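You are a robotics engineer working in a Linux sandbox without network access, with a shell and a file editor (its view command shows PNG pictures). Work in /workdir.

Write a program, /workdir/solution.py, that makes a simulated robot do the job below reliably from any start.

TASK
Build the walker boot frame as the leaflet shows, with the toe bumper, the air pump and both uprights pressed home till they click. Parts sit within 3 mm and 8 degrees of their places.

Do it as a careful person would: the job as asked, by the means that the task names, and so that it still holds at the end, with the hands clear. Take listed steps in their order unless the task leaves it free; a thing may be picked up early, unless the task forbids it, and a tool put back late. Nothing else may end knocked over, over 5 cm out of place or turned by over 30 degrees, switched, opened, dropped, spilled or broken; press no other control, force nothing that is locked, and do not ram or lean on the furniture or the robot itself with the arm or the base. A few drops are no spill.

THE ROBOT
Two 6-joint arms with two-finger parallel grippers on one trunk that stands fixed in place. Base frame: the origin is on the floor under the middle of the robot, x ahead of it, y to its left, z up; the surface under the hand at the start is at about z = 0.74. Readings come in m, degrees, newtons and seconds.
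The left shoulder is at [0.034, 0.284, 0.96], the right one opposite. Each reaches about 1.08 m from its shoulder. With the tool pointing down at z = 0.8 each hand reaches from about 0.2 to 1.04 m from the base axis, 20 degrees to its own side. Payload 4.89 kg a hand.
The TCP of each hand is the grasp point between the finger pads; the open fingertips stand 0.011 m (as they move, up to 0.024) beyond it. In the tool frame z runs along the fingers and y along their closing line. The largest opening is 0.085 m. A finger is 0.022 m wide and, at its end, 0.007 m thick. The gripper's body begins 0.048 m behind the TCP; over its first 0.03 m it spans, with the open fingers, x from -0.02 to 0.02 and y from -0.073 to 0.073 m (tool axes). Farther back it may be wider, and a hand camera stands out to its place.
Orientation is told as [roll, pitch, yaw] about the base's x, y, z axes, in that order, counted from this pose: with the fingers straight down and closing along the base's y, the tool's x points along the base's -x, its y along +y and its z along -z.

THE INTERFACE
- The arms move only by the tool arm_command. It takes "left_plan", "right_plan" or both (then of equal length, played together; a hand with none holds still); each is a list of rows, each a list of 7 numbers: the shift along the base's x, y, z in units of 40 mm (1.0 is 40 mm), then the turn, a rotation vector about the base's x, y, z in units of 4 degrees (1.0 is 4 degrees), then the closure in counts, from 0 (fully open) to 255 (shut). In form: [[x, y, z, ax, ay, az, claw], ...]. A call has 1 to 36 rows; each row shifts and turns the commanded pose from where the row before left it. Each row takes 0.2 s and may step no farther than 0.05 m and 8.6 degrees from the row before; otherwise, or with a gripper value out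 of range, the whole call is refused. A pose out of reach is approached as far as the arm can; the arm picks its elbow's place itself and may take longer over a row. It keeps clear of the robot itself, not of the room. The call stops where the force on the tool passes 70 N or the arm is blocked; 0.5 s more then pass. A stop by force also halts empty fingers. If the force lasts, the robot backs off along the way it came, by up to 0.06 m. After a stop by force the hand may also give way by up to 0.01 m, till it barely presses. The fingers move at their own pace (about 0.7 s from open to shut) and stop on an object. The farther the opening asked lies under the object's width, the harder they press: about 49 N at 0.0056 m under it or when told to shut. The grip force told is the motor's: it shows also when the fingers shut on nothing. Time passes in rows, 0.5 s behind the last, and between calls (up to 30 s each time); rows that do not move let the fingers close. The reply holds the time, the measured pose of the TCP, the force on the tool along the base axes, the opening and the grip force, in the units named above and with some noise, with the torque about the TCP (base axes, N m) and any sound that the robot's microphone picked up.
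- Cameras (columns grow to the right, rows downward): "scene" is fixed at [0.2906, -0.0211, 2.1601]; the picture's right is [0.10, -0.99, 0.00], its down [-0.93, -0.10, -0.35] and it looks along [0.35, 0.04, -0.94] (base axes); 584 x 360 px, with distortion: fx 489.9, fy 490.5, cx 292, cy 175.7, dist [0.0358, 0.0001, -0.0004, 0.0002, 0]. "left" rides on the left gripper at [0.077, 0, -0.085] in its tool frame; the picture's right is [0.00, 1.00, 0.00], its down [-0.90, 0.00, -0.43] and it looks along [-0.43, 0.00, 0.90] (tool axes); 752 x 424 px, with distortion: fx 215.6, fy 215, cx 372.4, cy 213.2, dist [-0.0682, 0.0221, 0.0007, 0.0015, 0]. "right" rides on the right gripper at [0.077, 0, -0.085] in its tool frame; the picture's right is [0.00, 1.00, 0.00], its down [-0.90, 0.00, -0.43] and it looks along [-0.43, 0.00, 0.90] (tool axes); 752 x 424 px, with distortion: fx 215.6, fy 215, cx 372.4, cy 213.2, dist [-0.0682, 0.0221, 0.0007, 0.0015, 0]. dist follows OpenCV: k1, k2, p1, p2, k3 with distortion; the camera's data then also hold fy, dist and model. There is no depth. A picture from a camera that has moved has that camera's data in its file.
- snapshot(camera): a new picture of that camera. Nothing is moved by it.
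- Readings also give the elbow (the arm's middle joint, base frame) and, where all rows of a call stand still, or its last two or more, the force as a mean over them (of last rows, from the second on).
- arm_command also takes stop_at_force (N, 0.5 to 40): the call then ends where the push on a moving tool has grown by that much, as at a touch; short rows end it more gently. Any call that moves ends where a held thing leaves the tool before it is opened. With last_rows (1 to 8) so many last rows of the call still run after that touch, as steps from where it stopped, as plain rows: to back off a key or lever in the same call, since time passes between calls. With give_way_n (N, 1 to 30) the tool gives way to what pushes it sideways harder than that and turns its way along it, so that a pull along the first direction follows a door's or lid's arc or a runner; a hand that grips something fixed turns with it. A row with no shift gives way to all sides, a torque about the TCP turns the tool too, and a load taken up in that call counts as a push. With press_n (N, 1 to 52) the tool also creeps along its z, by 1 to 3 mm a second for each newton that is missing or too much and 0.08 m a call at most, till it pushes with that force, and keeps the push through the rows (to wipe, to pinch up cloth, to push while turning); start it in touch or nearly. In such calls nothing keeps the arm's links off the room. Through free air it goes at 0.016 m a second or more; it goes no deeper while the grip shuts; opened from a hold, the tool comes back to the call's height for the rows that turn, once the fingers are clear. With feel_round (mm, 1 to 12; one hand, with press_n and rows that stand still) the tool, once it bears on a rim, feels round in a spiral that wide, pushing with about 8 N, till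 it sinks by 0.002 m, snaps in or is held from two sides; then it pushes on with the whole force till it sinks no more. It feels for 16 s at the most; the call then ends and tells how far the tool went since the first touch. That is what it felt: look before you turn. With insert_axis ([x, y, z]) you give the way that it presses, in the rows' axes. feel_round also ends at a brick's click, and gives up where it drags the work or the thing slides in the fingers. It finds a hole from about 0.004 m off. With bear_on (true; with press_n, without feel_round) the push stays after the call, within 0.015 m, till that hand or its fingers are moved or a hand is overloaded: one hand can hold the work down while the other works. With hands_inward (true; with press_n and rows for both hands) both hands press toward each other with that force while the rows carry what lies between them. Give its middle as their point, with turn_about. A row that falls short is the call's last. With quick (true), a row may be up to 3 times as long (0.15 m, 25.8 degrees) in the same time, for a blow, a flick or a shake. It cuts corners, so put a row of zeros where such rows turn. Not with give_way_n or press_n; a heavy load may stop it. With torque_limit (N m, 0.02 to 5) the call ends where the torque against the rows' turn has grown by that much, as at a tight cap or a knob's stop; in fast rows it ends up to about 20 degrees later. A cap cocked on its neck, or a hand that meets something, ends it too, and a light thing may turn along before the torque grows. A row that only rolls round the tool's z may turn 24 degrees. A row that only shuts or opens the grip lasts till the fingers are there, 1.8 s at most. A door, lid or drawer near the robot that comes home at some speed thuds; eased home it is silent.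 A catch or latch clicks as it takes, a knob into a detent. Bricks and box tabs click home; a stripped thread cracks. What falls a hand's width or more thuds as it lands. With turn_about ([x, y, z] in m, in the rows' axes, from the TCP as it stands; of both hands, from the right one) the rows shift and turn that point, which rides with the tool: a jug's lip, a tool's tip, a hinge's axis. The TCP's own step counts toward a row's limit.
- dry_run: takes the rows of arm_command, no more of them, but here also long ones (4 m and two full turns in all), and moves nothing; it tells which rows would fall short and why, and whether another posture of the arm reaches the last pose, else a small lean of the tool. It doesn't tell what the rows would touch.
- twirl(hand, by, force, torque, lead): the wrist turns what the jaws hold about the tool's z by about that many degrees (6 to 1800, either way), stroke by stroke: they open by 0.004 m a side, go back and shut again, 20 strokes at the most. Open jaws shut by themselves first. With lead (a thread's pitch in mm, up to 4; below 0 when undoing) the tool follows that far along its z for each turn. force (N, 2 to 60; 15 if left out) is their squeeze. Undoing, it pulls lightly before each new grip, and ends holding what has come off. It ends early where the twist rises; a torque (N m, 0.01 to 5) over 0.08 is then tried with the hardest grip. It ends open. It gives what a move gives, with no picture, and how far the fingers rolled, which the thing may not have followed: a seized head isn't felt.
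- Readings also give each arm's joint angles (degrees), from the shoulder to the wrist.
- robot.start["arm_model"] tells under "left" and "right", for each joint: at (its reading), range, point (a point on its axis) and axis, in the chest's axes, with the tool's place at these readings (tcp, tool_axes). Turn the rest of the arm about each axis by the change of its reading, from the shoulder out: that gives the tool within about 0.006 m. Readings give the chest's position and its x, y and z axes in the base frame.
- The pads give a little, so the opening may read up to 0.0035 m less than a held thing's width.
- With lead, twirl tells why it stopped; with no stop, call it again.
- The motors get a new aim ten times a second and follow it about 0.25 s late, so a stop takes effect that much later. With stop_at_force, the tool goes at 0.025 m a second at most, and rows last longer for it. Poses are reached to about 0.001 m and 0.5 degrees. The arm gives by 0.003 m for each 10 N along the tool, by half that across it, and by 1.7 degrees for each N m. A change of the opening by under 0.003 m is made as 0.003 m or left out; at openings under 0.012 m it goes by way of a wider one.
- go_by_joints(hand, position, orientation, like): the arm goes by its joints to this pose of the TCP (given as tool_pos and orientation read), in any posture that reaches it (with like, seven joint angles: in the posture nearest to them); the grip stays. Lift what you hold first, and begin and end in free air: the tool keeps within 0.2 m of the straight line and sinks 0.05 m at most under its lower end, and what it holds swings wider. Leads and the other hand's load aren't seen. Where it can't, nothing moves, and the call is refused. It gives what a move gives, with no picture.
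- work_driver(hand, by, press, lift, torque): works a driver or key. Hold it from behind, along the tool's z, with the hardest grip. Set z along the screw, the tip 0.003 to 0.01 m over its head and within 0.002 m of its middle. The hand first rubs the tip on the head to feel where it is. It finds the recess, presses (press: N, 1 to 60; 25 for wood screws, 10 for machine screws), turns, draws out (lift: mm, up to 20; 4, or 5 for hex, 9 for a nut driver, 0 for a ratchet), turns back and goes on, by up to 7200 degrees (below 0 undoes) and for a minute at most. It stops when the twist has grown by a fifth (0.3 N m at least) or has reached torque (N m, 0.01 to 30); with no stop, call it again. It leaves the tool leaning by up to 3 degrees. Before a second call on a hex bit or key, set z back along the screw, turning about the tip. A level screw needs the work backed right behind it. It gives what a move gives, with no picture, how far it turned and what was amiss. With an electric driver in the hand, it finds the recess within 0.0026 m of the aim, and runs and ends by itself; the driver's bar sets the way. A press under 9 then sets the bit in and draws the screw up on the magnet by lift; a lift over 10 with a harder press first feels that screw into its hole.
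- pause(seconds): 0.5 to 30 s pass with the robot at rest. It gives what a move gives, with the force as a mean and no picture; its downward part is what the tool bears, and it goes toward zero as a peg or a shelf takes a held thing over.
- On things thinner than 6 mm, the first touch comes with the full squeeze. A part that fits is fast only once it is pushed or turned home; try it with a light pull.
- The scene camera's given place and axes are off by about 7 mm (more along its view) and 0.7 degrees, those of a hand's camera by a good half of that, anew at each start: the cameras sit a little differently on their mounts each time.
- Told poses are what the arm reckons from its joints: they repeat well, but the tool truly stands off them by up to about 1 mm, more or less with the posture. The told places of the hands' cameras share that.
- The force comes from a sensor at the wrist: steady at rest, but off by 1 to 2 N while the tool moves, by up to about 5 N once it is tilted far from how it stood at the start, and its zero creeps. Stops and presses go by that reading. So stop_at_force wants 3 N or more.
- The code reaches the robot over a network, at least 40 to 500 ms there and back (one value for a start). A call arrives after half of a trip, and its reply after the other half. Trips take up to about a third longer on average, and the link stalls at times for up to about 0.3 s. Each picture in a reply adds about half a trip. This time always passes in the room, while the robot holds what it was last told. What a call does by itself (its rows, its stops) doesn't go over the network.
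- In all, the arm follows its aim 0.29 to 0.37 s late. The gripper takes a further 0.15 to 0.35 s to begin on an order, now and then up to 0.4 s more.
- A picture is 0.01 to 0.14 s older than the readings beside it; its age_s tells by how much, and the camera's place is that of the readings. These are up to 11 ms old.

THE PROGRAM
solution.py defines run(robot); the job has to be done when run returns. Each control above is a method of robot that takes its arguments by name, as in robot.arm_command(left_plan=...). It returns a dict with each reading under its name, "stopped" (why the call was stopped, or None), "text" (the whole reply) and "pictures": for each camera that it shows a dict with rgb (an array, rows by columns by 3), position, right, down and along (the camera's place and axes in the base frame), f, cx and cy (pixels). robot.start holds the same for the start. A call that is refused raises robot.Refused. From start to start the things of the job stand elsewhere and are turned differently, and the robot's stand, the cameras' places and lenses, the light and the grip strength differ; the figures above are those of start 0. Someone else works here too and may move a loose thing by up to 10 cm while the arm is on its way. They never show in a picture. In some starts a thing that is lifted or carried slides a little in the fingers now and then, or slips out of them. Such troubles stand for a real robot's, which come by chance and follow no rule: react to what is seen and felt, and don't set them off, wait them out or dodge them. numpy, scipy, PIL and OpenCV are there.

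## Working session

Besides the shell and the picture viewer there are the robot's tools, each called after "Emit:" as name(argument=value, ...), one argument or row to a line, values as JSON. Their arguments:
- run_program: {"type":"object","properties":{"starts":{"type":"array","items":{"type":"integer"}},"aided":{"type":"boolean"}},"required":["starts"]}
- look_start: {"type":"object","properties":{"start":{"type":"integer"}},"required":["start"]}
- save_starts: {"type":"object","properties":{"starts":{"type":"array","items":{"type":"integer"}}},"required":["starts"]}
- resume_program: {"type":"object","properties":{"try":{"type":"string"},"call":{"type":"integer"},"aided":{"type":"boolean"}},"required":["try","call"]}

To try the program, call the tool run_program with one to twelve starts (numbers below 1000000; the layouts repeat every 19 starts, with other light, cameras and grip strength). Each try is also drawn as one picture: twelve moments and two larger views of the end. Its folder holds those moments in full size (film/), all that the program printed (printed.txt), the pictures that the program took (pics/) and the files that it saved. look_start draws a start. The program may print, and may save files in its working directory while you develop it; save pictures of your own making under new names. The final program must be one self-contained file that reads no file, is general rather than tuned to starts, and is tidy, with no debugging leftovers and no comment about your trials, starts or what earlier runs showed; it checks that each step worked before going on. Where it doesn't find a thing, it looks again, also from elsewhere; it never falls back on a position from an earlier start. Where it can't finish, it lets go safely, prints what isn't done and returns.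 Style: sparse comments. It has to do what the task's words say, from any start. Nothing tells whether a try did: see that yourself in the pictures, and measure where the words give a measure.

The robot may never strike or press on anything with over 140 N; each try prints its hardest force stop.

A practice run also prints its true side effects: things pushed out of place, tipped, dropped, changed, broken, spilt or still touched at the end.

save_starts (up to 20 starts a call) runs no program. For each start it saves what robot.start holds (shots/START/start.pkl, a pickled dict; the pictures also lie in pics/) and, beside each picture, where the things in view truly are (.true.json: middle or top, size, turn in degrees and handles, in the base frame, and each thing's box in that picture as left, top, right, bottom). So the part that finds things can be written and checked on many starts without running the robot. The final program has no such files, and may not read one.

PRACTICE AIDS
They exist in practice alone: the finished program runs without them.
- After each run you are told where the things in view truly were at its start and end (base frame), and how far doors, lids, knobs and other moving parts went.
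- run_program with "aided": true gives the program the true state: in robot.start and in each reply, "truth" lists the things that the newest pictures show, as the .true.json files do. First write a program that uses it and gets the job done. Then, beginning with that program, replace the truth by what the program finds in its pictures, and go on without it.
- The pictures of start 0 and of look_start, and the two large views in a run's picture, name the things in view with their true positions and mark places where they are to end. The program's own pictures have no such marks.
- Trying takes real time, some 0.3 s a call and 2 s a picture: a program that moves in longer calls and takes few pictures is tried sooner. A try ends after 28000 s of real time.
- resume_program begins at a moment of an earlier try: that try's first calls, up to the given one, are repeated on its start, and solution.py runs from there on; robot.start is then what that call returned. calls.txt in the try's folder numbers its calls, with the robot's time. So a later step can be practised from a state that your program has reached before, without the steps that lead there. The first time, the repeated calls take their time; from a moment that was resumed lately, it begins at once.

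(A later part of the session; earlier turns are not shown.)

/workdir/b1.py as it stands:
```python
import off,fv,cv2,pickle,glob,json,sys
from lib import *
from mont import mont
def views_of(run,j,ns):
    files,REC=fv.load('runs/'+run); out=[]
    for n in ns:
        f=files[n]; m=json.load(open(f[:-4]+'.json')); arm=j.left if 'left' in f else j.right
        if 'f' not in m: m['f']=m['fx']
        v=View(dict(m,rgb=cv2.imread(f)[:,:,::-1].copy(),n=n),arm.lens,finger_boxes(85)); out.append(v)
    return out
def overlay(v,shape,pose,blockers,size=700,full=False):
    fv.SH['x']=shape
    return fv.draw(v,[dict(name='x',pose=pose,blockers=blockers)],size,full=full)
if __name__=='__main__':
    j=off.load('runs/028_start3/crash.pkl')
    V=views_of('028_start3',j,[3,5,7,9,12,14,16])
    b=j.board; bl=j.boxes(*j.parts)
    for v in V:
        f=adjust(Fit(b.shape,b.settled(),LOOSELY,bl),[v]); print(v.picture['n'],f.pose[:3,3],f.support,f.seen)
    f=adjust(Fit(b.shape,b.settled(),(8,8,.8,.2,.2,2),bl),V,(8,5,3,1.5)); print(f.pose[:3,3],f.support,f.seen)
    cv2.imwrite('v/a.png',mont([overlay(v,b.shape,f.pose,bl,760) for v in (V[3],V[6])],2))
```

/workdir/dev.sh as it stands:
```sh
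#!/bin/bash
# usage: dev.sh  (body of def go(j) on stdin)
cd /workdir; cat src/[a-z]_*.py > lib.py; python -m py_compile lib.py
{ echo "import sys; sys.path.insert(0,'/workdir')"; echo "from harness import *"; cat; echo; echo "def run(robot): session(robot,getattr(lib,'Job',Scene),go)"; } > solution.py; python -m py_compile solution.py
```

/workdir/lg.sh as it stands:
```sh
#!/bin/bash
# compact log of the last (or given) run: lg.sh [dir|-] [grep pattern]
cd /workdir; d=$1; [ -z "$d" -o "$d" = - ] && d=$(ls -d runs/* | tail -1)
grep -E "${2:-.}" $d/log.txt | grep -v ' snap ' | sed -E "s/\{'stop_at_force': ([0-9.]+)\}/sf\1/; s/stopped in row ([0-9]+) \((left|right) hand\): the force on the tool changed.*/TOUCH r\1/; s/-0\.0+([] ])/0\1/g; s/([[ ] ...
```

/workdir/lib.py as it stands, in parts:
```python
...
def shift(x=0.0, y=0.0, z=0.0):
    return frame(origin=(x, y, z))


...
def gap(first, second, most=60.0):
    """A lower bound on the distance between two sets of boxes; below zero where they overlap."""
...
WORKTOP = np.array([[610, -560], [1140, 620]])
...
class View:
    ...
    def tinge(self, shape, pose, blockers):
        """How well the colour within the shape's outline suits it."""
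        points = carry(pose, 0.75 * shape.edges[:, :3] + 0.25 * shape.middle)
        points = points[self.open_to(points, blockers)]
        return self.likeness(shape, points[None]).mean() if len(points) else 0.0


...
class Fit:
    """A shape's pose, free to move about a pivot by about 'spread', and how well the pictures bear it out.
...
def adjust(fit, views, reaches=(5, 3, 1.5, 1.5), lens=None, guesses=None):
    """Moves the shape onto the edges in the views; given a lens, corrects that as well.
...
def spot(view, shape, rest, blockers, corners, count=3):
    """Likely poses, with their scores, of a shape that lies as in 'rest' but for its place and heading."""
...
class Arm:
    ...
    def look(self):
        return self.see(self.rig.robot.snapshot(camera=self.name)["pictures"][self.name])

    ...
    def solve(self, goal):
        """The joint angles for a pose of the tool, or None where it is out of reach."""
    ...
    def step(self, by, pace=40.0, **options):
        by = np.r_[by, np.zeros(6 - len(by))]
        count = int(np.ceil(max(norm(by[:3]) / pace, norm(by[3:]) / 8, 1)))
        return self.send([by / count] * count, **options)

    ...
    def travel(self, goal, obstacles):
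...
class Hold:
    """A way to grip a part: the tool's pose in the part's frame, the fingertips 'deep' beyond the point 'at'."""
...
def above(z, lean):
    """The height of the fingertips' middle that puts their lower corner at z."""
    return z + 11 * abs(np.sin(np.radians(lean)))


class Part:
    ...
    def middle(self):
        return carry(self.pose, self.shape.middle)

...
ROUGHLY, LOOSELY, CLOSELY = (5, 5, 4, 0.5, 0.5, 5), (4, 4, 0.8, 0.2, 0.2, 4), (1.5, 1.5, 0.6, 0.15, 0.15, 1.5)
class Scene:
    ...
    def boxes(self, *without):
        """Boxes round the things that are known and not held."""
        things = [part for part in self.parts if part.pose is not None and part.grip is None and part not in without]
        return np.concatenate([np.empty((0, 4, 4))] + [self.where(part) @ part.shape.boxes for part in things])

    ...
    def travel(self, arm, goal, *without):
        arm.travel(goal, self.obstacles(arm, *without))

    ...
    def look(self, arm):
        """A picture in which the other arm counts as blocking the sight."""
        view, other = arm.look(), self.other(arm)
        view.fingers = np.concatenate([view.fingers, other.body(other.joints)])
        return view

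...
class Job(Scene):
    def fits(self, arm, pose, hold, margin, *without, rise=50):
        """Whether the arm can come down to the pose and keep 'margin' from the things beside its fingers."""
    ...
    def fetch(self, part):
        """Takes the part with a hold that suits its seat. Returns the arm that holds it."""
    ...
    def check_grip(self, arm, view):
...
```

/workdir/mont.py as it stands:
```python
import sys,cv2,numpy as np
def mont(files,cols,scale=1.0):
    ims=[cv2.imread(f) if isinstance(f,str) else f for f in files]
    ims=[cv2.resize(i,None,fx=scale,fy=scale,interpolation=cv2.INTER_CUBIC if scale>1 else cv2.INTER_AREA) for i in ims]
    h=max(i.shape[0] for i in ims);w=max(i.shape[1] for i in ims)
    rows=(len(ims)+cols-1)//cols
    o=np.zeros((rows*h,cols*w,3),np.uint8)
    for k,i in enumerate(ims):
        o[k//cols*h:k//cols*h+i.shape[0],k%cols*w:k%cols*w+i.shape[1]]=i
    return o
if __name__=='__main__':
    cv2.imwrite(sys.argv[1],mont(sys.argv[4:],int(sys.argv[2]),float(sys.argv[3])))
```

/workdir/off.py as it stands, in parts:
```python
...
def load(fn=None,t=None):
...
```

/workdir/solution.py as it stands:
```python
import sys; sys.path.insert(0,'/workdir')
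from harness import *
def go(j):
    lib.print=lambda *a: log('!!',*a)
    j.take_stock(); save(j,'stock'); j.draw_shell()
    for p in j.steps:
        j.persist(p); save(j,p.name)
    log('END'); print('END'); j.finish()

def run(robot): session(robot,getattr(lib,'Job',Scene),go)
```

```bash
cd /workdir; for d in runs/029_*; do echo "== $d $(tail -1 $d/log.txt)"; grep -E '!!|>> (secure|locate|relay)|pop|thud|force on' $d/log.txt | cut -c1-150 | sed -E 's/ +/ /g' | head -24; done
```

```text
== runs/029_start1008 cpu 80.898216135
>> relay far wide guide 
#311 t569.0 L n23 [153.6 450.3 266.4][0 0 26] c231 -> [772.3 -164.7 1066.9] F[-2.4 1.0 -1.8] T[-0.25 -0.32 0.20] w8.1 g0.1 LEFT-TOOL {'heard': 'thud'
!! Trying again: the left arm was stopped: stopped in row 15 (left hand): the held thing left the tool; the commanded pose is now the measured one.
>> locate near wide guide 
>> relay near narrow guide 
>> relay far tip 
>> relay near tip 
== runs/029_start1010 cpu 81.804710923
#199 t317.3 L n1 [-0.0 -0.0 -6.0][0 0 0] c255 -> [893.9 126.2 829.0] F[-3.3 0.9 8.0] T[0.03 0.09 0.02] w0.0 g38.3 stopped in row 1 (left hand): the f
>> relay far wide guide 
>> relay far narrow guide 
>> relay near narrow guide 
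>> relay far tip 
#441 t716.5 L n1 [-0.1 0.1 -12.1][-0 -0 0] c231 {'stop_at_force': 3.5} -> [951.6 155.9 1024.9] F[1.2 1.8 3.1] T[0.09 0.14 -0.17] w16.0 g40.0 TOUCH {'h
#443 t718.9 L n1 [0.0 -0.1 -11.9][0 0 -0] c231 {'stop_at_force': 3.5} -> [950.6 155.7 1018.6] F[0.7 1.6 3.6] T[0.18 0.12 -0.12] w16.0 g40.5 {'heard':
>> relay near tip 
== runs/029_start1011 cpu 59.953972857000004
>> locate insole 
== runs/029_start1012 cpu 80.650352437
!! Trying again: the red wedge is no longer in the fingers.
>> locate red wedge 
>> relay far narrow guide 
>> relay near narrow guide 
#400 t730.7 L n1 [-0.1 -0.0 -12.0][0 0 0] c231 {'stop_at_force': 3.5} -> [822.0 130.9 1024.3] F[0.2 2.2 -0.9] T[-0.24 0.07 -0.07] w16.0 g34.4 TOUCH {'
#402 t733.4 L n1 [0.3 0.1 -12.2][-0 -0 0] c231 {'stop_at_force': 3.5} -> [820.7 130.0 1027.8] F[0.4 1.3 -0.2] T[-0.11 0.09 -0.05] w16.0 g34.3 TOUCH {'
#404 t736.1 L n1 [-0.1 0.0 -12.0][0 0 -0] c231 {'stop_at_force': 3.5} -> [821.5 130.9 1023.7] F[1.1 1.8 -0.5] T[-0.18 0.14 -0.16] w16.0 g34.3 TOUCH {'
>> secure near upright
>> relay far tip 
>> relay near tip 
== runs/029_start1013 cpu 81.642726222
>> relay far wide guide 
>> relay near wide guide 
>> relay far narrow guide 
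>> relay near narrow guide 
>> relay far tip 
>> relay near tip 
== runs/029_start1020 cpu 73.518746607
>> locate leaflet 
>> relay yellow wedge 
!! Trying again: there is no way to take the yellow wedge.
>> locate yellow wedge 
>> relay yellow wedge 
!! Trying again: there is no way to take the yellow wedge.
>> locate yellow wedge 
>> relay yellow wedge 
!! Trying again: there is no way to take the yellow wedge.
>> locate yellow wedge 
>> relay yellow wedge 
!! Trying again: there is no way to take the yellow wedge.
>> locate yellow wedge 
```

```bash
cd /workdir && cat > dist.py <<'E'
"""disturbances seen in aided logs: dist.py dirs"""
import sys,re,numpy as np
for d in sys.argv[1:]:
    print('==',d); cur='';last=None;n=0
    for l in open(d+'/log.txt'):
        if l.startswith('#'): n=l.split()[0]
        if l.startswith('>> fit_part'): cur=l[12:].strip()
        if l.startswith('>> pick'): last=None
        m=re.search(r'truth held (.*) in tool \[(.*?)\] mine \[(.*?)\] (.*)',l)
        if m:
            t=np.array(m[2].split(),float); e=np.array(m[3].split(),float)
            if (last is not None and np.linalg.norm(t-last)>2.2) or np.linalg.norm(t-e)>4: print(' ',n,'slide',m[1],last,t,'mine',e,m[4])
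            last=t
        m=re.search(r'truth MOVED (.*?) \[(.*?)\](\S+) -> \[(.*?)\](\S+)',l)
        if m:
            b=np.array(m[4].split(),float)
            if b[2]<772 and not (abs(b[0]-720)<35 and abs(b[2]-761)<2.5 and ('guide' in m[1] or 'tip' in m[1])): print(' ',n,cur,':',l.strip()[6:])
E
python dist.py runs/029_*
```

```text
== runs/029_start1008
  #218 slide boot upright [ 6.5 -0.7 26.3] [ 6.3  0.2 29.1] mine [ 7.5  0.3 26.3] yaw-79.0 tilt4
  #279 far wide guide : MOVED wide strap guide [732 -340 779]-104/0 -> [665 -336 754]-104/0
  #313 near wide guide : MOVED wide strap guide [946 137 884]101/0 -> [819 -73 754]43/0
  #317 near wide guide : MOVED wide strap guide [946 137 884]101/0 -> [819 -73 754]43/0
  #320 near wide guide : MOVED wide strap guide [946 137 884]101/0 -> [819 -73 754]43/0
  #322 near wide guide : MOVED wide strap guide [946 137 884]101/0 -> [819 -73 754]43/0
  #382 slide narrow strap guide [ 1.6 -0.7 12.5] [-0.2 -0.2 13.9] mine [ 0.2  0.2 14.3] yaw90.0 tilt1
  #425 far tip : MOVED upright tip [907 -376 777]-120/0 -> [993 -251 752]-121/0
  #456 slide upright tip [-1.4 -0.6 18.9] [-3.7 -0.  19.7] mine [-1.8  0.7 19.5] yaw89.0 tilt1
== runs/029_start1010
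  #127 slide red heel wedge [ 3.4 -0.6 15.9] [ 3.4  0.5 18.2] mine [ 2.3 -0.1 17. ] yaw-78.0 tilt0
  #352 far narrow guide : MOVED narrow strap guide [832 -298 780]-59/0 -> [830 -207 754]-83/0
  #426 far tip : MOVED upright tip [881 -394 777]-122/0 -> [894 -317 752]-81/0
== runs/029_start1011
== runs/029_start1012
  #109 slide yellow heel wedge [13.2 -1.  18.4] [13.6 -0.7 16.2] mine [13.9  0.1 17. ] yaw-78.0 tilt1
  #120 red wedge : MOVED red heel wedge [689 422 744]-95/0 -> [660 354 744]-99/0
  #140 slide red heel wedge [ 2.5 -0.4 16.6] [ 2.4 -0.3 20. ] mine [ 2.2  0.2 17.7] yaw-79.0 tilt0
  #237 far upright : MOVED boot upright [677 169 786]-2/90 -> [753 166 761]-2/90
  #342 slide narrow strap guide [ 0.1 -0.6 15.3] [-1.4  1.2 14.5] mine [-0.  -0.2 15.2] yaw91.0 tilt1
  #379 slide narrow strap guide [ 0.8 -0.2 14.2] [-1.6  1.3 15.2] mine [-0.5 -0.2 15. ] yaw90.0 tilt0
  #466 slide upright tip [ 0.6 -0.4 15.4] [-1.8  1.2 16. ] mine [-0.7 -0.4 16.4] yaw91.0 tilt0
== runs/029_start1013
  #127 slide red heel wedge [ 2.3  1.  16.9] [ 2.6 -0.  21.2] mine [ 1.9  0.1 16.8] yaw-79.0 tilt1
  #129 slide red heel wedge [ 2.6 -0.  21.2] [ 2.9  0.1 37. ] mine [ 2.5  0.1 20.3] yaw-78.0 tilt0
  #223 far upright : MOVED boot upright [690 172 785]-3/90 -> [766 167 761]-3/90
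  #278 slide wide strap guide [-0.1  0.9 14.9] [-1.6 -1.2 15.1] mine [-0.1  0.1 15.4] yaw90.0 tilt0
  #284 far wide guide : MOVED wide strap guide [762 -359 779]-78/0 -> [703 -353 754]-109/0
  #395 slide narrow strap guide [-0.1  1.  14.3] [-0.8 -1.5 14.6] mine [ 0.   0.1 14.5] yaw90.0 tilt0
  #432 slide upright tip [ 0.4  0.8 14.7] [ 0.2 -1.3 16.4] mine [ 0.7  0.2 16.1] yaw90.0 tilt0
  #438 far tip : MOVED upright tip [906 -295 778]-107/0 -> [854 -238 752]-76/0
  #469 slide upright tip [-0.6  0.8 15.7] [ 0.4 -1.2 16.7] mine [ 0.3  0.3 17.3] yaw89.0 tilt0
== runs/029_start1020
```

```bash
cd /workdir
W=170 ./lg.sh runs/029_start1012 . | awk '/>> fit_part red/{p=1} p' | head -22; echo; W=170 ./lg.sh runs/029_start1013 . | awk '/>> aim left red/{p=1} p' | head -20; echo;  W=200 ./lg.sh runs/029_start1008 . | awk '/>> fit_part near wide/{p=1} p' | head -26
```

```text
>> fit_part red wedge
>> pick left red wedge [26.0 0 21.8][180.0 0 180.0]
#117 t237.3 L n12 [-196.0 297.3 -47.2][-0 -0 -16] c51 -> [689.2 420.7 809.4] F[0 0.2 -0.5] w67.8 g0.0 
 fit[refit] red wedge v[118] sup0.96 n122 tinge1.00 d[0.03 0.08 -1.10 0.10 -0.05 -0.08 0] [692.3 446.3 738.9][0 0.1 -94.7]
#119 t240.2 L n1 [0.3 -0.1 -35.9] c51 sf5 -> [689.8 421.0 773.6] F[0.5 -0.1 0.1] w67.8 g0.1 
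 truth MOVED red heel wedge [689 422 744]-95/0 -> [660 354 744]-99/0
 fit[refit] red wedge v[118, 120] sup0.50 n249 tinge-0.90 d[0 0.02 -1.06 0.10 -0.03 0.01 0] [692.3 446.3 739.0][0 0.1 -94.7]
#121 t242.2 L n1 [0 0.1 -12.8] c51 sf5 -> [689.7 420.7 760.7] F[0.5 0.3 0.2] w67.8 g0.1 
#122 t244.2 L n3 [0 0.0 0] c90 -> [689.7 420.8 760.6] F[0.7 0.4 0.4] w54.7 g0.1 
#123 t245.3 L n1 [0 0.0 25.0] c90 -> [689.6 420.7 785.5] F[0.1 -0.3 0.1] w54.7 g0.0 
 fit[grip] red wedge v[124] sup0.20 n131 tinge-0.59 d[0.53 0.09 0.95 -0.01 -1.30 0.13 -0.05] [692.6 446.6 762.8][0.3 -1.1 -94.9]
!! Trying again: the red wedge is no longer in the fingers.
>> recover red wedge
#125 t247.0 L n1 [0 0.0 30.0] c90 -> [689.3 420.7 816.3] F[0.2 -0.6 0.7] w54.7 g0.0 
#127 t249.5 L n3 [0 0.0 0] c51 -> [689.4 420.6 815.8] F[0.2 -0.3 0.6] w67.8 g0.1 
>> locate red wedge 
#128 t253.1 L n13 [3.4 0.1 130.9][-1 0 95] c51 -> [693.6 421.1 947.0] F[0.5 0.1 0.3] w67.8 g0.1 
 find red wedge v[129] [665.2 377.1 738.1][0 0.1 -98.9]
>> fit_part red wedge
>> pick left red wedge [26.0 0 21.8][180.0 0 180.0]
#130 t257.9 L n14 [-33.0 -69.3 -137.0][1 -0 -99] c51 -> [659.9 351.4 809.2] F[0.1 0.1 0.3] w67.8 g0.1 
 fit[refit] red wedge v[131] sup0.94 n121 tinge1.00 d[-0.55 0.26 -1.03 0.14 -0.05 0.03 0] [664.6 377.3 739.0][0 0.1 -98.9]

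>> aim left red wedge
#126 t269.6 L n1 [-0.3 0.6 0.4] c90 -> [880.8 148.9 860.1] F[0.1 0.1 -0.3] w55.6 g2.3 
 truth held red heel wedge in tool [2.6 0 21.2] mine [1.9 0.1 16.8] yaw-79.0 tilt1
 fit[grip] red wedge v[127] sup0.86 n127 tinge1.00 d[0.56 -0.01 3.48 -0.29 0.44 -0.02 0] [874.8 174.5 835.8][0.3 0.7 -78.5]
 fit[refit] shell v[127] sup0.85 n203 tinge-0.63 d[0.25 -0.41 -0.43 0.02 0.10 0.04 0] [894.4 80.1 739.4][0 0.1 -78.4]
#128 t271.7 L n1 [0.6 -0.8 -21.2][-1 0 0] c90 -> [881.5 148.4 838.9] F[0 0.2 0.2] w55.6 g2.4 
 truth held red heel wedge in tool [2.9 0.1 37.0] mine [2.5 0.1 20.3] yaw-78.0 tilt0
 fit[grip] red wedge v[129] sup0.38 n129 tinge0.58 d[1.74 -0.18 1.01 0.02 0.16 -0.19 -0.03] [874.6 175.5 813.7][0 0.1 -78.0]
 fit[refit] shell v[127, 129] sup0.81 n335 tinge-0.62 d[-0.18 0 -0.38 0.01 0.13 -0.03 0] [894.3 80.3 739.4][0 0.1 -78.4]
>> slide_in left red wedge 
#130 t273.5 L n1 [0.5 -2.1 -3.2] c90 sf3.5 -> [881.3 146.9 837.5] F[-0.1 0 0.5] w54.8 g0.0 LEFT-TOOL 
#131 t275.4 L n1 [0.6 -1.0 -13.7] c90 sf3.5 -> [882.5 145.9 826.4] F[-0.8 0.4 1.5] w54.8 g0.1 TOUCH 
#132 t277.0 L n1 [-0.6 0 -6.6] c90 sf3.5 -> [881.7 146.3 826.0] F[-0.1 0.3 1.9] w54.8 g0.3 TOUCH 
<< slide_in 3.167461068683837
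#133 t279.1 L n3 [0 0.0 0] c69 -> [881.7 146.2 826.3] F[-0.7 0.2 0.5] w62.0 g0.0 
#134 t280.6 L n2 [0.3 1.0 45.0] c69 -> [882.1 146.7 870.4] F[0.1 0 -0.6] w62.0 g0.1 
 fit[inspect] red wedge v[135] sup0.78 n119 tinge0.95 d[-0.59 -0.34 -0.60 0.79 -0.23 0.13 0] [874.6 172.8 797.3][0.4 0.9 -78.3]
#136 t282.6 L n1 [0 0.0 0] c69 -> [882.1 147.0 870.3] F[0.3 0.4 -0.5] w62.0 g0.0 
== checkpoint red wedge call 136
>> fit_part pump

>> fit_part near wide guide
>> pick left near wide guide [-17.7 0 28.3][180.0 40.0 180.0]
#302 t549.4 R n20 [-325.0 -580.3 -131.6][-9 33 -32] c171 -> [559.2 -481.0 999.9] F[-0.7 -0.2 0.3] w28.0 g0.1 
#303 t556.0 L n27 [-267.8 -500.4 -115.3][-0 0 -26] c171 -> [669.5 -318.0 818.1] F[-2.0 0.4 -1.2] w28.0 g0.1 
 truth MOVED boot upright [946 138 893]-79/0 -> [826 114 893]-79/0
 truth MOVED boot upright [826 114 893]-79/0 -> [946 138 893]-79/0
 fit[refit] far wide guide v[304] sup0.90 n112 tinge1.00 d[-0.53 -2.95 -0.31 0.02 0.02 0 0] [664.4 -338.2 739.7][0 0 -104.2]
#305 t559.2 L n1 [-0.6 -2.5 -37.9] c171 sf5 -> [668.9 -320.5 780.2] F[-1.6 0.4 -1.5] w28.0 g0.1 
 truth MOVED boot upright [946 138 893]-79/0 -> [826 114 893]-79/0
 truth MOVED boot upright [826 114 893]-79/0 -> [946 138 893]-79/0
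 fit[refit] far wide guide v[304, 306] sup0.87 n157 tinge0.99 d[0.13 0.46 0.21 0.06 0 0.00 0] [664.5 -337.7 740.2][0 0.1 -104.2]
#307 t561.2 L n1 [0.2 0.5 -11.9] c171 sf5 -> [669.1 -319.7 767.8] F[-2.2 0.3 -1.3] w28.0 g0.0 
#308 t563.4 L n3 [0 0.0 0] c231 -> [669.0 -319.7 767.8] F[-2.1 0.3 -1.4] w16.0 g29.2 
#309 t564.5 L n1 [0 0.0 25.0] c231 -> [669.0 -319.8 792.4] F[-2.1 1.2 -1.3] w16.0 g28.6 
 truth held wide strap guide in tool [-3.6 0.1 20.8] mine [-4.9 0 22.1] yaw-104.0 tilt0
 truth MOVED boot upright [946 138 893]-79/0 -> [826 114 893]-79/0
 truth MOVED boot upright [826 114 893]-79/0 -> [946 138 893]-79/0
 fit[grip] far wide guide v[310] sup0.83 n36 tinge0.95 d[0.06 0.12 -0.61 -0.01 -0.29 0.14 -0.02] [664.8 -337.3 766.2][0.4 -0.2 -104.3]
#311 t569.0 L n23 [153.6 450.3 266.4][0 0 26] c231 -> [772.3 -164.7 1066.9] F[-2.4 1.0 -1.8] w8.1 g0.1 LEFT-TOOL {'heard': 'thud'} 
!! Trying again: the left arm was stopped: stopped in row 15 (left hand): the held thing left the tool; the commanded pose is now the measured one.
>> recover near wide guide
#312 t570.2 L n1 [0 0.0 30.0] c231 -> [772.4 -164.9 1096.5] F[-2.0 1.7 -1.3] w8.1 g0.1 
 truth MOVED wide strap guide [946 137 884]101/0 -> [819 -73 754]43/0
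 truth MOVED wide strap guide [819 -73 754]43/0 -> [946 137 884]101/0
 truth MOVED boot upright [946 138 893]-79/0 -> [826 114 893]-79/0
 truth MOVED boot upright [826 114 893]-79/0 -> [946 138 893]-79/0
```

```bash
cd /workdir; W=150 ./lg.sh runs/029_start1011 'find|>>' | head -12; python fv.py 029_start1011 760 2 9 16; cp v/a.png v/b.png; python fv.py 029_start1020 760 2 5 7
```

```text
 find shell v[3, 5, 7, 9, 12, 14, 16] [919.7 59.2 735.7][-0.1 0.1 -98.0]
 find leaflet v[3, 5, 7, 9, 12, 14, 16] [1071.9 -167.0 743.7][0 0 -91.1]
 find insole v[3, 5, 7, 9, 12, 14, 16] [740.7 31.0 756.8][-0.1 0.1 -90.0]
 find green wedge v[3, 5, 7, 9, 12, 14, 16] [824.8 510.5 734.7][0 0.1 -102.1]
 find yellow wedge v[3, 5, 7, 9, 12, 14, 16] [961.9 474.8 735.0][0 0 -114.2]
 find red wedge v[3, 5, 7, 9, 12, 14, 16] [683.4 424.6 732.4][0 0 -90.2]
 find pump v[3, 5, 7, 9, 12, 14, 16] [930.2 304.1 733.9][0.1 -0.2 -0.3]
 find bumper v[3, 5, 7, 9, 12, 14, 16] [960.5 -185.6 730.0][0 0.0 -84.7]
 find far upright v[3, 5, 7, 9, 12, 14, 16] [781.4 103.8 758.3][0 0.2 89.6]
 find near upright v[3, 5, 7, 9, 12, 14, 16] [703.9 102.4 755.5][0.1 -0.1 89.5]
 find far wide guide v[3, 5, 7, 9, 12, 14, 16] [695.2 -337.1 738.0][-0.3 0.5 54.1]
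 find near wide guide v[3, 5, 7, 9, 12, 14, 16] [653.2 -238.9 731.4][0.3 -0.4 91.4]
```

View /workdir/v/b.png

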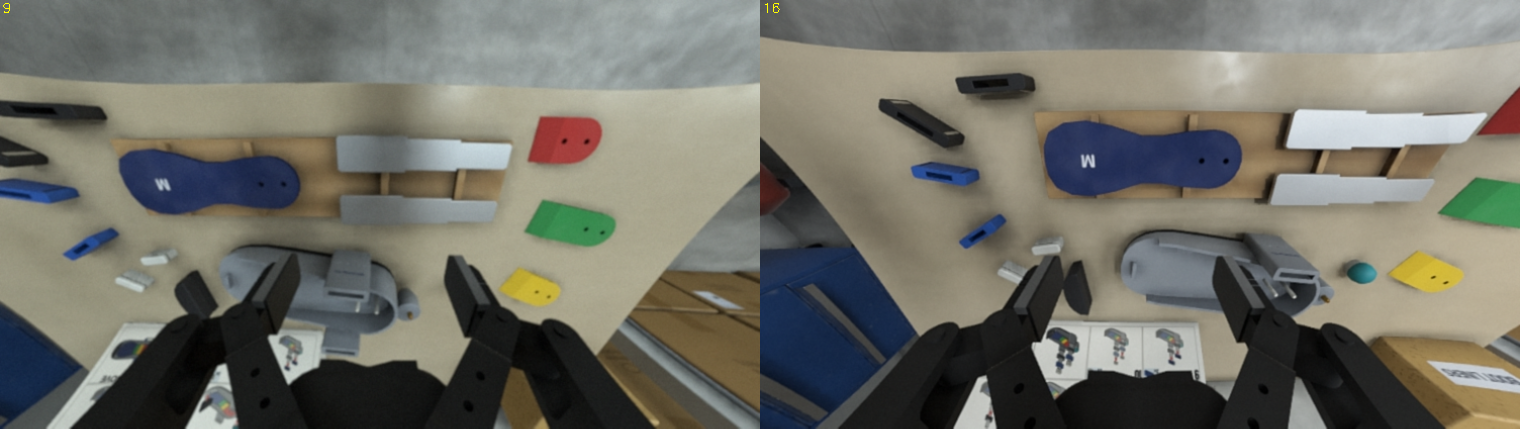

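View /workdir/v/a.png

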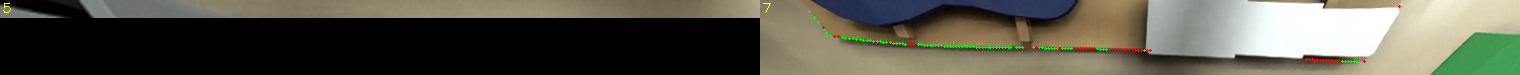

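```bash
cd /workdir && W=130 ./lg.sh runs/029_start1011 'find (insole|board)|>>|calib' | tail -22; python - <<'E'
from b1 import *
np.set_printoptions(precision=2,suppress=True)
j=off.load('runs/029_start1011/crash.pkl')
files,_=fv.load('runs/029_start1011'); ns=sorted(files)
V=views_of('029_start1011',j,ns[7:])
p=j.insole
for v in V[:14]:
    r=spot(v,p.shape,p.rest,j.boxes(p),WORKTOP)[:1]
    for s,pose in r:
        f=adjust(Fit(p.shape,pose,ROUGHLY,j.boxes(p)),[v]); print(v.picture['n'],round(float(s),2),round(float(f.support),2),f.seen,f.pose[:3,3],round(gap(f.pose@p.shape.boxes,j.boxes(p,j.board)),1))
for q in j.parts: print(q.name,q.middle.round(0),end='; ')
E
```

```text
 find insole v[3, 5, 7, 9, 12, 14, 16] [740.7 31.0 756.8][-0.1 0.1 -90.0]
 find board v[3, 5, 7, 9, 12, 14, 16] [742.4 60.6 758.0][-0.1 -0.8 89.9]
 find insole v[18] None
 find insole v[20] None
 find insole v[22] None
 find insole v[25] None
 find insole v[27] None
 find insole v[29] None
>> locate insole 
 find insole v[31] None
 find insole v[33] None
 find insole v[36] None
 find insole v[38] None
 find insole v[41] None
 find insole v[43] None
 find insole v[46] None
 find insole v[48] None
 log('>>',name,tag); r=fn(self,*a,**k)
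18 0.39 0.22 193 [774.92  29.42 758.78] 31.9
20 0.43 0.25 196 [707.89  30.79 760.43] 46.7
22 0.38 0.19 188 [718.67  29.3  759.06] 42.4
25 0.43 0.26 172 [716.75  30.68 760.86] 40.8
27 0.32 0.13 179 [716.83  37.05 761.25] 42.6
29 0.41 0.24 157 [710.6   28.65 757.32] 43.8
31 0.44 0.36 221 [716.27  34.2  765.31] 42.4
33 0.44 0.29 217 [718.41  32.93 763.54] 42.7
36 0.21 0.24 144 [779.6   38.63 758.07] 41.5
38 0.3 0.35 162 [715.12  42.41 759.09] 40.8
41 0.34 0.16 154 [709.44  35.11 757.19] 45.0
43 0.18 0.26 168 [983.41 117.48 760.65] -33.0
46 0.23 0.21 83 [1044.57   23.39  752.62] -25.5
48 0.19 0.26 108 [771.42 110.67 757.25] -4.1
shell [920.  59. 783.]; leaflet [1072. -167.  769.]; insole [741. -70. 761.]; green wedge [814. 461. 739.]; yellow wedge [947. 441. 740.]; red wedge [683. 400. 737.]; pump [930. 304. 751.]; bumper [ 961. -186.  748.]; far upright [782. 211. 758.]; near upright [705. 210. 756.]; far wide guide [ 695. -337.  752.]; near wide guide [ 653. -239.  745.]; far narrow guide [ 847. -309.  754.]; near narrow guide [ 757. -332.  754.]; far tip [ 932. -284.  743.]; near tip [ 876. -211.  741.]; board [742.  61. 762.]; 
```

```bash
cd /workdir && python - <<'E'
import off
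from lib import *
j=off.load('runs/029_start1020/crash.pkl'); p=j.foams[2]
print(p.pose[:3,3])
for lean in (0,12,24,30,36,42,48):
    for x in (50,25):
        h=Hold((x,0,above(2.2,lean)),180,lean,58,0,5,3); P=p.pose@h.tool
        print(lean,x,[j.left.solve(shift(z=z)@P) is not None for z in (0,25,50)],j.fits(j.left,P,h,6,p),end=' | ')
    print()
E
W=170 ./lg.sh runs/029_start1010 . | awk '/^#19[5-9]|^#20[0-9]/' | cut -c1-190| head -14; echo;  W=170 ./lg.sh runs/029_start1012 . | awk '/>> aim_from_aside left near narrow/{p=1} p' | grep -v truth | head -28; grep -E 'pop|snap.}' runs/029_start1012/log.txt | sed -E 's/ .*heard/ /' | tr '\n' ' '
```

```text
[1005.5  350.1  737.5]
0 50 [False, False, False] False | 0 25 [False, False, False] False | 
12 50 [False, False, False] False | 12 25 [False, False, False] False | 
24 50 [False, False, False] False | 24 25 [True, True, True] True | 
30 50 [True, True, True] True | 30 25 [True, True, True] True | 
36 50 [True, True, True] True | 36 25 [True, True, True] True | 
42 50 [True, True, True] True | 42 25 [True, True, True] True | 
48 50 [True, True, True] True | 48 25 [True, True, True] True | 
#196 t313.6 R n1 [0 0.2 -4.3] c188 sf8 -> [928.8 -63.9 823.0] F[0.2 0.4 -0.3] w32.0 g42.8 other[-1 -0 11]
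#197 t314.9 R n1 [0.3 0.1 -12.1] c188 sf8 -> [929.3 -63.7 811.6] F[0.1 -0.2 2.6] w32.0 g42.7 other[-0 -0 11]
#198 t315.9 R n1 [0.1 0 -4.3] c188 sf8 -> [929.5 -63.9 811.4] F[0.2 -0.2 8.3] w32.0 g42.2 other[0 0 11]
#199 t317.3 L n1 [0 0 -6.0] c255 -> [893.9 126.2 829.0] F[-3.3 0.9 8.0] w0.0 g38.3 stopped in row 1 (left hand): the force on the tool passed its limit at 70 N (the readi
#200 t318.4 L n1 [-0.5 0.1 -6.0] c255 -> [894.1 126.2 828.8] F[-3.1 0.5 16.9] w0.0 g38.7 
#201 t319.4 L n1 [-0.7 0.1 -5.3] c255 -> [893.9 126.1 825.9] F[-1.5 -0.4 19.3] w0.0 g37.5 
#202 t320.3 L n1 [-0.4 -0.1 -4.2] c255 -> [893.9 126.0 825.4] F[-2.5 0.3 26.3] w0.0 g37.7 
#203 t321.3 R n1 [0.4 0 -4.4] c188 -> [929.6 -64.1 811.4] F[-0.9 0.1 7.9] w32.0 g42.6 other[-2 -0 26]
#204 t322.3 R n1 [0.1 0 -4.4] c188 -> [929.8 -64.1 811.2] F[-3.4 -1.1 14.4] w32.0 g42.8 other[-1 -0 25]
#205 t323.3 R n1 [-0.5 -0.3 -4.3] c188 -> [929.4 -64.0 810.4] F[-2.4 -1.0 18.7] w32.0 g42.5 {'heard': 'snap'} other[-1 -0 26]
#206 t324.3 R n1 [-1.0 -0.3 5.9] c188 -> [929.3 -64.0 810.4] F[3.6 0.2 9.7] w32.0 g42.7 other[-2 0 26]
#207 t325.3 R n1 [0.3 -0.1 4.3] c188 -> [929.3 -64.0 810.4] F[2.2 0.5 3.1] w32.0 g42.5 other[-2 0 26]
#208 t326.2 R n1 [0.2 0 1.5] c188 -> [929.2 -64.0 810.4] F[2.8 0.3 1.8] w32.0 g42.2 other[-2 0 26]
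#209 t328.0 R n3 [0 0.0 0] c128 -> [928.7 -64.3 810.1] F[0 0.2 0.4] w42.4 g0.0 other[-2 -0 27]

>> aim_from_aside left near narrow guide
#397 t727.3 R n19 [207.5 553.8 131.2][9 -32 33] c171 -> [767.9 74.0 1130.8] F[0.5 1.8 -0.4] w27.5 g0.1 
 fit[fit_post] far upright v[398] sup0.88 n113 tinge-0.61 d[0.17 2.36 0.59 0 0.00 -0.58 0] [824.8 116.0 784.4][80.0 -89.4 -67.8]
 fit[aim_from_aside] far narrow guide v[398] sup0.87 n79 tinge0.50 d[-0.83 0 0.60 0 0 0 0] [825.3 113.0 1012.1][0 0.5 -77.9]
 fit[fit_post] far upright v[396] sup0.70 n96 tinge-0.32 d[-0.01 0.03 0.19 0 -0.02 0 0] [826.2 111.8 784.2][8.8 -89.9 3.3]
>> slide_in left near narrow guide 
#399 t729.2 L n1 [0 0.6 -9.7] c231 sf3.5 -> [821.8 130.6 1030.7] F[0.4 1.1 -0.1] w16.0 g33.8 
#400 t730.7 L n1 [-0.1 0 -12.0] c231 sf3.5 -> [822.0 130.9 1024.3] F[0.2 2.2 -0.9] w16.0 g34.4 TOUCH {'heard': 'pop'} 
#401 t731.9 L n1 [-0.8 -0.4 6.5] c231 sf3.5 -> [820.6 130.2 1031.2] F[0.6 1.8 -0.3] w16.0 g34.3 {'heard': 'snap'} 
#402 t733.4 L n1 [0.3 0.1 -12.2] c231 sf3.5 -> [820.7 130.0 1027.8] F[0.4 1.3 -0.2] w16.0 g34.3 TOUCH {'heard': 'pop'} 
#403 t734.5 L n1 [0.7 0.5 3.0] c231 sf3.5 -> [821.7 130.5 1030.9] F[0.7 1.3 -0.3] w16.0 g34.3 {'heard': 'snap'} 
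#404 t736.1 L n1 [-0.1 0 -12.0] c231 sf3.5 -> [821.5 130.9 1023.7] F[1.1 1.8 -0.5] w16.0 g34.3 TOUCH {'heard': 'pop'} 
#405 t739.9 L n2 [-0.2 -0.4 -63.9] c231 sf3.5 -> [821.4 130.0 962.9] F[0.4 1.9 0.8] w16.0 g34.1 TOUCH 
<< slide_in 0.10073675857775007
#406 t741.8 L n3 [0 0.0 0] c171 -> [821.4 130.0 962.9] F[0.6 1.6 0.1] w28.2 g0.0 
#407 t743.2 L n2 [-6.0 28.8 34.1] c171 -> [815.4 159.0 997.2] F[0.7 1.1 -0.2] w28.2 g0.1 
>> secure near upright
#408 t748.0 R n19 [-207.4 -554.0 -131.1][-9 32 -33] c171 -> [560.1 -479.9 999.5] F[0 0.8 0] w27.5 g0.0 
#409 t752.2 L n16 [10.3 -46.3 51.6][36 39 82] c255 -> [824.8 112.3 1049.2] F[0.5 0.7 0.2] w0.0 g39.1 
#410 t754.5 L n1 [1.0 0 -31.5] c255 sf4 -> [826.4 112.4 1024.1] F[0.8 0.2 1.3] w0.0 g38.3 TOUCH 
>> press_home left
#411 t755.7 L n1 [0.1 -0.1 -4.5] c255 -> [826.5 112.3 1024.0] F[0.6 0.2 7.3] w0.0 g39.0 
#412 t756.8 L n1 [0 -0.1 -4.5] c255 -> [826.7 112.3 1024.0] F[0.5 0.7 15.8] w0.0 g38.7 
#413 t758.0 L n1 [0 0 -4.5] c255 -> [826.4 112.2 1023.9] F[-1.3 0.2 22.9] w0.0 g39.1 {'heard': 'snap'} 
#414 t759.2 L n1 [-0.3 -0.1 6.0] c255 -> [826.1 112.1 1024.0] F[-1.1 0.5 13.5] w0.0 g39.2 
#415 t760.4 L n1 [-0.4 0 6.0] c255 -> [826.1 112.1 1024.2] F[0.2 0.1 3.6] w0.0 g39.0 
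<< press_home True
#416 t761.6 L n1 [0 0.0 25.0] c255 -> [825.4 112.6 1046.7] F[0.5 0.2 -0.2] w0.0 g39.0 
#181 ': 'snap'} other[-1 -1 21] #216 ': 'snap'} other[1 1 23] #245 ': 'snap'}  #273 ': 'snap'}  #400 ': 'pop'}  #401 ': 'snap'}  #402 ': 'pop'}  #403 ': 'snap'}  #404 ': 'pop'}  #413 ': 'snap'}  
```

```bash
cd /workdir && grep '^#199' runs/029_start1010/log.txt | cut -c130-420; for r in 1008 1010 1012 1013 1020; do echo "== $r"; awk '/>> fit_part pump/{exit} /truth held/{printf "%s %s,%s ", substr($3,1,1), $(NF-8), $(NF-6)} / c(9[0-9]|8[0-9]) .* w5/{for(i=1;i<=NF;i++) if($i~/^g[0-9]/) g=$i} /fit\[grip/{printf "%s | ", g} />> fit_part/{print ""}' runs/029_start$r/log.txt | tr -d '[]'; echo; done; grep -h 'fit\[inspect' runs/029_start10{08,12}/log.txt | sed -E 's/ v\[[0-9]+\]//; s/ +fit.inspect.//; s/ 0.00\].*/]/'
```

```text
 1 (left hand): the force on the tool passed its limit at 70 N (the readings are from after the stop); the commanded pose is now the measured one  
== 1008

f -5.7,19.7 g2.3 | f -5.7,19.1 g1.9 | f -5.7,20.2 g2.1 | 
g 38.8,17.4 g2.1 | g 38.2,17.5 g2.2 | g 38.7,17.1 g2.5 | 
y 13.4,16.8 g2.5 | y 13.6,18.4 g3.2 | y 13.0,18.7 g3.3 | 
r 1.7,17.3 g3.0 | r 2.8,17.6 g3.0 | r 2.0,16.9 g3.3 | 
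== 1010

f -6.1,20.3 g0.8 | f -6.0,20.5 g0.6 | f -6.1,20.3 g1.7 | 
g 38.5,16.3 g2.4 | g 37.9,16.5 g2.0 | g 38.2,17.5 g2.3 | 
y 14.1,16.6 g1.7 | y 14.9,16.5 g1.4 | y 14.1,15.9 g1.9 | 
r 3.4,15.9 g3.2 | r 3.4,18.2 g3.4 | r 2.5,19.2 g3.2 | 
== 1012

f -7.3,17.7 g1.7 | f -7.4,17.7 g1.4 | f -6.6,18.3 g1.1 | 
g 38.6,16.3 g2.8 | g 37.9,16.5 g2.5 | g 37.9,16.1 g2.6 | 
y 13.4,16.7 g3.9 | y 13.2,18.4 g4.2 | y 13.6,16.2 g3.6 | 
g0.0 | 
r 2.5,16.6 g3.6 | r 2.4,20.0 g3.0 | r 2.4,20.2 g3.3 | 
== 1013

f -6.8,16.9 g1.3 | f -6.8,17.9 g0.7 | f -6.5,16.8 g1.6 | 
g 38.3,16.5 g1.8 | g 38.2,18.0 g1.9 | g 38.1,16.1 g1.8 | 
y 13.2,16.6 g3.6 | y 13.4,17.3 g3.3 | y 13.7,16.4 g3.1 | 
r 2.3,16.9 g3.0 | r 2.6,21.2 g2.3 | r 2.9,37.0 g2.4 | 
== 1020

f -6.5,17.7 g2.4 | f -6.8,18.0 g2.2 | f -7.2,17.2 g1.4 | 
g 38.0,15.8 g2.1 | g 37.9,16.2 g2.3 | g 37.8,15.3 g2.1 | 




 insole sup0.62 n180 tinge0.98 d[-0.28 -0.42 0.14 0.07 0.15 -0.05 -0.00] [875.8 172.0 772.5][-0.2 -0.1 -78.4]
 green wedge sup0.86 n143 tinge0.90 d[0.33 0.03 0.26 0.18 0.07 0.17]
 yellow wedge sup0.87 n125 tinge0.91 d[0.01 -0.18 0.57 0.27 -0.18 0.04 -0.00] [876.3 172.3 790.0][0.3 0.2 -78.5]
 red wedge sup0.79 n119 tinge0.93 d[0.17 -0.11 0.64 1.29 0.63 -0.01 -0.00] [876.4 172.5 799.4][-0.3 1.4 -78.6]
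 pump sup0.64 n47 tinge0.99 d[-0.22 0.87 -0.72 -0.07 -0.66 0.05]
 bumper sup0.68 n97 tinge1.00 d[-0.20 0.20 0.69 0.08 1.27 0.17]
 far upright sup0.86 n100 tinge0.03 d[-0.09 -0.01 -0.49 -0.01 -0.18 -0.03]
 far upright sup0.89 n100 tinge0.78 d[-0.92 -0.25 -0.07 0.27 0.42 0.12]
 far wide guide sup0.83 n81 tinge0.97 d[0.76 -1.01 -0.22 0.02 0.09 -0.02 -0.00] [946.5 135.9 870.2][-0.1 -0.0 -78.7]
 far wide guide sup0.84 n91 tinge0.99 d[0.11 -0.89 -0.00 -0.18 -0.11 -0.08 -0.00] [826.5 111.4 869.7][0.2 -0.1 -78.8]
 far narrow guide sup0.82 n86 tinge0.77 d[0.25 0.06 0.01 -0.46 0.41 -0.23]
 far narrow guide sup0.84 n87 tinge0.80 d[-0.15 0.37 0.30 -0.14 -0.23 -0.69]
 far tip sup0.78 n54 tinge0.71 d[0.72 0.39 0.56 -0.22 0.08 0.45]
 far tip sup0.86 n54 tinge0.67 d[-0.18 -0.04 0.38 -0.13 0.11 -0.80]
 insole sup0.64 n224 tinge0.98 d[-0.04 -0.34 0.39 0.11 -0.11 -0.07 -0.00] [875.6 172.8 771.8][0.1 -0.0 -78.3]
 green wedge sup0.83 n143 tinge0.87 d[-0.11 0.73 0.19 0.38 0.08 0.55]
 yellow wedge sup0.86 n125 tinge0.90 d[-0.06 -0.34 0.75 0.50 0.26 -0.29 -0.00] [876.0 172.8 789.6][-0.1 0.5 -78.6]
 red wedge sup0.74 n123 tinge0.95 d[-0.99 -0.02 0.26 0.67 0.14 0.16]
 pump sup0.62 n44 tinge0.97 d[-0.24 0.22 -2.15 -0.05 0.14 0.01 -0.00] [865.1 223.7 798.0][-0.1 -0.2 -78.2]
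 bumper sup0.77 n101 tinge1.00 d[-0.28 -0.45 1.16 -0.87 1.54 -0.12]
 far upright sup0.80 n112 tinge0.39 d[-0.25 -0.18 0.56 -0.11 0.91 0.09]
 far upright sup0.77 n110 tinge0.94 d[-0.80 -0.50 -0.17 0.26 -2.20 -0.13]
 far wide guide sup0.78 n58 tinge0.99 d[0.56 -0.68 -0.20 -0.29 0.15 -0.02 -0.00] [945.7 136.9 869.3][-0.2 -0.2 -78.1]
 far wide guide sup0.78 n45 tinge0.98 d[0.32 -0.38 0.41 -0.01 -0.54 0.29 -0.00] [826.7 112.0 869.5][0.5 -0.1 -77.6]
 far narrow guide sup0.83 n43 tinge0.81 d[0.22 -0.33 -0.22 -0.59 -0.17 -0.16 -0.00] [945.3 137.5 934.5][0.1 -0.6 -78.1]
 far narrow guide sup0.74 n97 tinge0.88 d[-2.08 0.71 2.77 0.44 -0.93 0.12]
 far tip sup0.73 n45 tinge0.72 d[0.79 0.69 0.20 -0.17 0.30 -0.19]
 far tip sup0.91 n47 tinge0.62 d[-0.24 0.63 -0.04 -0.03 -0.55 0.00]
```

```bash
cd /workdir && cat > gr.py <<'E'
"""large in-hand changes / weak fits: gr.py dirs"""
import sys,re,numpy as np
for d in sys.argv[1:]:
    print('==',d); k=0
    for l in open(d+'/log.txt'):
        if l.startswith('>> pick'): k=0
        m=re.search(r'fit\[grip\] (.*) v\[(\d+)\] sup(\S+) n(\d+) tinge(\S+) d\[(.*?)\]',l)
        if m:
            c=np.array(m[6].split(),float); k+=1
            if np.linalg.norm(c[:3])>1.7 or np.linalg.norm(c[3:6])>2 or float(m[3])<.55: print('  ',m[2],m[1],'look',k,'sup',m[3],'n',m[4],c[:6].round(1))
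E
python gr.py runs/029_* runs/028_start1
```

```text
== runs/029_start1008
   186 bumper look 2 sup 0.53 n 84 [-0.   0.   0.   0.   0.2  0. ]
   188 bumper look 3 sup 0.53 n 84 [ 0.1 -0.1 -0.2  0.   0.3 -0.1]
   218 far upright look 2 sup 0.85 n 120 [-0.7 -0.2  0.9 -0.1 -4.1  0.1]
== runs/029_start1010
== runs/029_start1011
== runs/029_start1012
   124 red wedge look 1 sup 0.20 n 131 [ 0.5  0.1  1.  -0.  -1.3  0.1]
   140 red wedge look 2 sup 0.79 n 131 [ 0.2 -0.1  1.9 -0.  -0.2 -0. ]
   164 pump look 2 sup 0.48 n 42 [ 0.4 -0.1 -0.6  0.   0.7  0. ]
   207 bumper look 3 sup 0.52 n 82 [ 0.1 -0.1 -0.4 -0.2 -0.  -0.3]
== runs/029_start1013
   127 red wedge look 2 sup 0.86 n 127 [ 0.6 -0.   3.5 -0.3  0.4 -0. ]
   129 red wedge look 3 sup 0.38 n 129 [ 1.7 -0.2  1.   0.   0.2 -0.2]
   152 pump look 2 sup 0.53 n 42 [ 0.1 -0.  -0.1  0.  -0.5 -0. ]
== runs/029_start1020
== runs/028_start1
   84 green wedge look 1 sup 0.91 n 143 [ 0.7  0.2 -0.1  0.8 -5.6  0.4]
   152 pump look 2 sup 0.45 n 42 [ 0.  -0.1 -0.1 -0.   0.1  0.1]
   157 pump look 4 sup 0.46 n 42 [-0.4  0.1  0.7 -0.   0.  -0. ]
   164 pump look 5 sup 0.43 n 42 [ 0.3 -0.3 -0.9 -0.1 -0.1  0. ]
   167 pump look 6 sup 0.45 n 42 [ 0.5 -0.2 -1.4 -0.   0.7  0. ]
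   179 pump look 1 sup 0.53 n 42 [-1.1  0.3  0.1  0.  -0.6 -0. ]
   186 pump look 2 sup 0.33 n 42 [ 0.  -0.1  0.2 -0.   0.  -0. ]
   189 pump look 3 sup 0.25 n 41 [-0.7  0.   0.2 -0.  -0.6 -0. ]
```

```bash
cd /workdir && grep -h checkpoint runs/029_start1013/log.txt | awk '{printf "%s %s:%s; ", $3,$4,$NF}'; echo; W=150 ./lg.sh runs/029_start1013 . | awk '/>> fit_part red/{p=1} p' | head -14 | tail -9; ./dev.sh <<'E'
def go(j):
    p=j.foams[3]; a=j.fetch(p)
    def chk(t):
        log('--',t); j.check_grip(a,j.look(a))
    for k in range(2):
        j.reply=j.robot.pause(seconds=5); chk('pause')
    a.step(80*Z); chk('up')
    for k in range(2):
        a.step(-150*Y); chk('side'); a.step(150*Y); chk('back')
    j.travel(a, shift(z=p.entry + 32) @ j.shell.pose @ p.seated_tool); chk('travel')
    for k in range(2):
        j.reply=j.robot.pause(seconds=5); chk('pause')
E
```

```text
stock call:44; insole call:76; green wedge:96; yellow wedge:116; red wedge:136; pump call:175; bumper call:211; far upright:239; near upright:267; far wide:306; near wide:347; far narrow:384; near narrow:421; far tip:458; near tip:495; 
 fit[refit] red wedge v[118, 120] sup0.94 n242 tinge1.00 d[0.07 0.21 -0.99 0.09 0.01 0.01 0] [688.9 377.8 739.0][0 0.1 -77.1]
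#121 t260.9 L n1 [-0.1 0.3 -13.3] c51 sf5 -> [695.5 353.0 759.8] F[-0.5 -0.2 0.2] w68.0 g0.0 
#122 t263.0 L n3 [0 0.0 0] c90 -> [695.3 352.8 760.0] F[-0.5 0.1 1.0] w55.6 g2.4 
#123 t264.3 L n1 [0 0.0 25.0] c90 -> [694.8 352.9 785.6] F[-0.5 -0.1 -0.4] w56.0 g3.0 
 truth held red heel wedge in tool [2.3 1.0 16.9] mine [1.8 0 16.8] yaw-77.0 tilt0
 fit[grip] red wedge v[124] sup0.87 n127 tinge1.00 d[0.05 0.12 0.07 -0.18 0.65 0.06 0] [688.9 378.2 764.7][0.1 0.6 -77.1]
#125 t268.3 L n11 [186.1 -205.0 75.0][-1 -0 -1] c90 -> [881.2 147.3 860.2] F[-0.4 0.5 -0.4] w56.0 g3.2 
>> aim left red wedge
#126 t269.6 L n1 [-0.3 0.6 0.4] c90 -> [880.8 148.9 860.1] F[0.1 0.1 -0.3] w55.6 g2.3 
```

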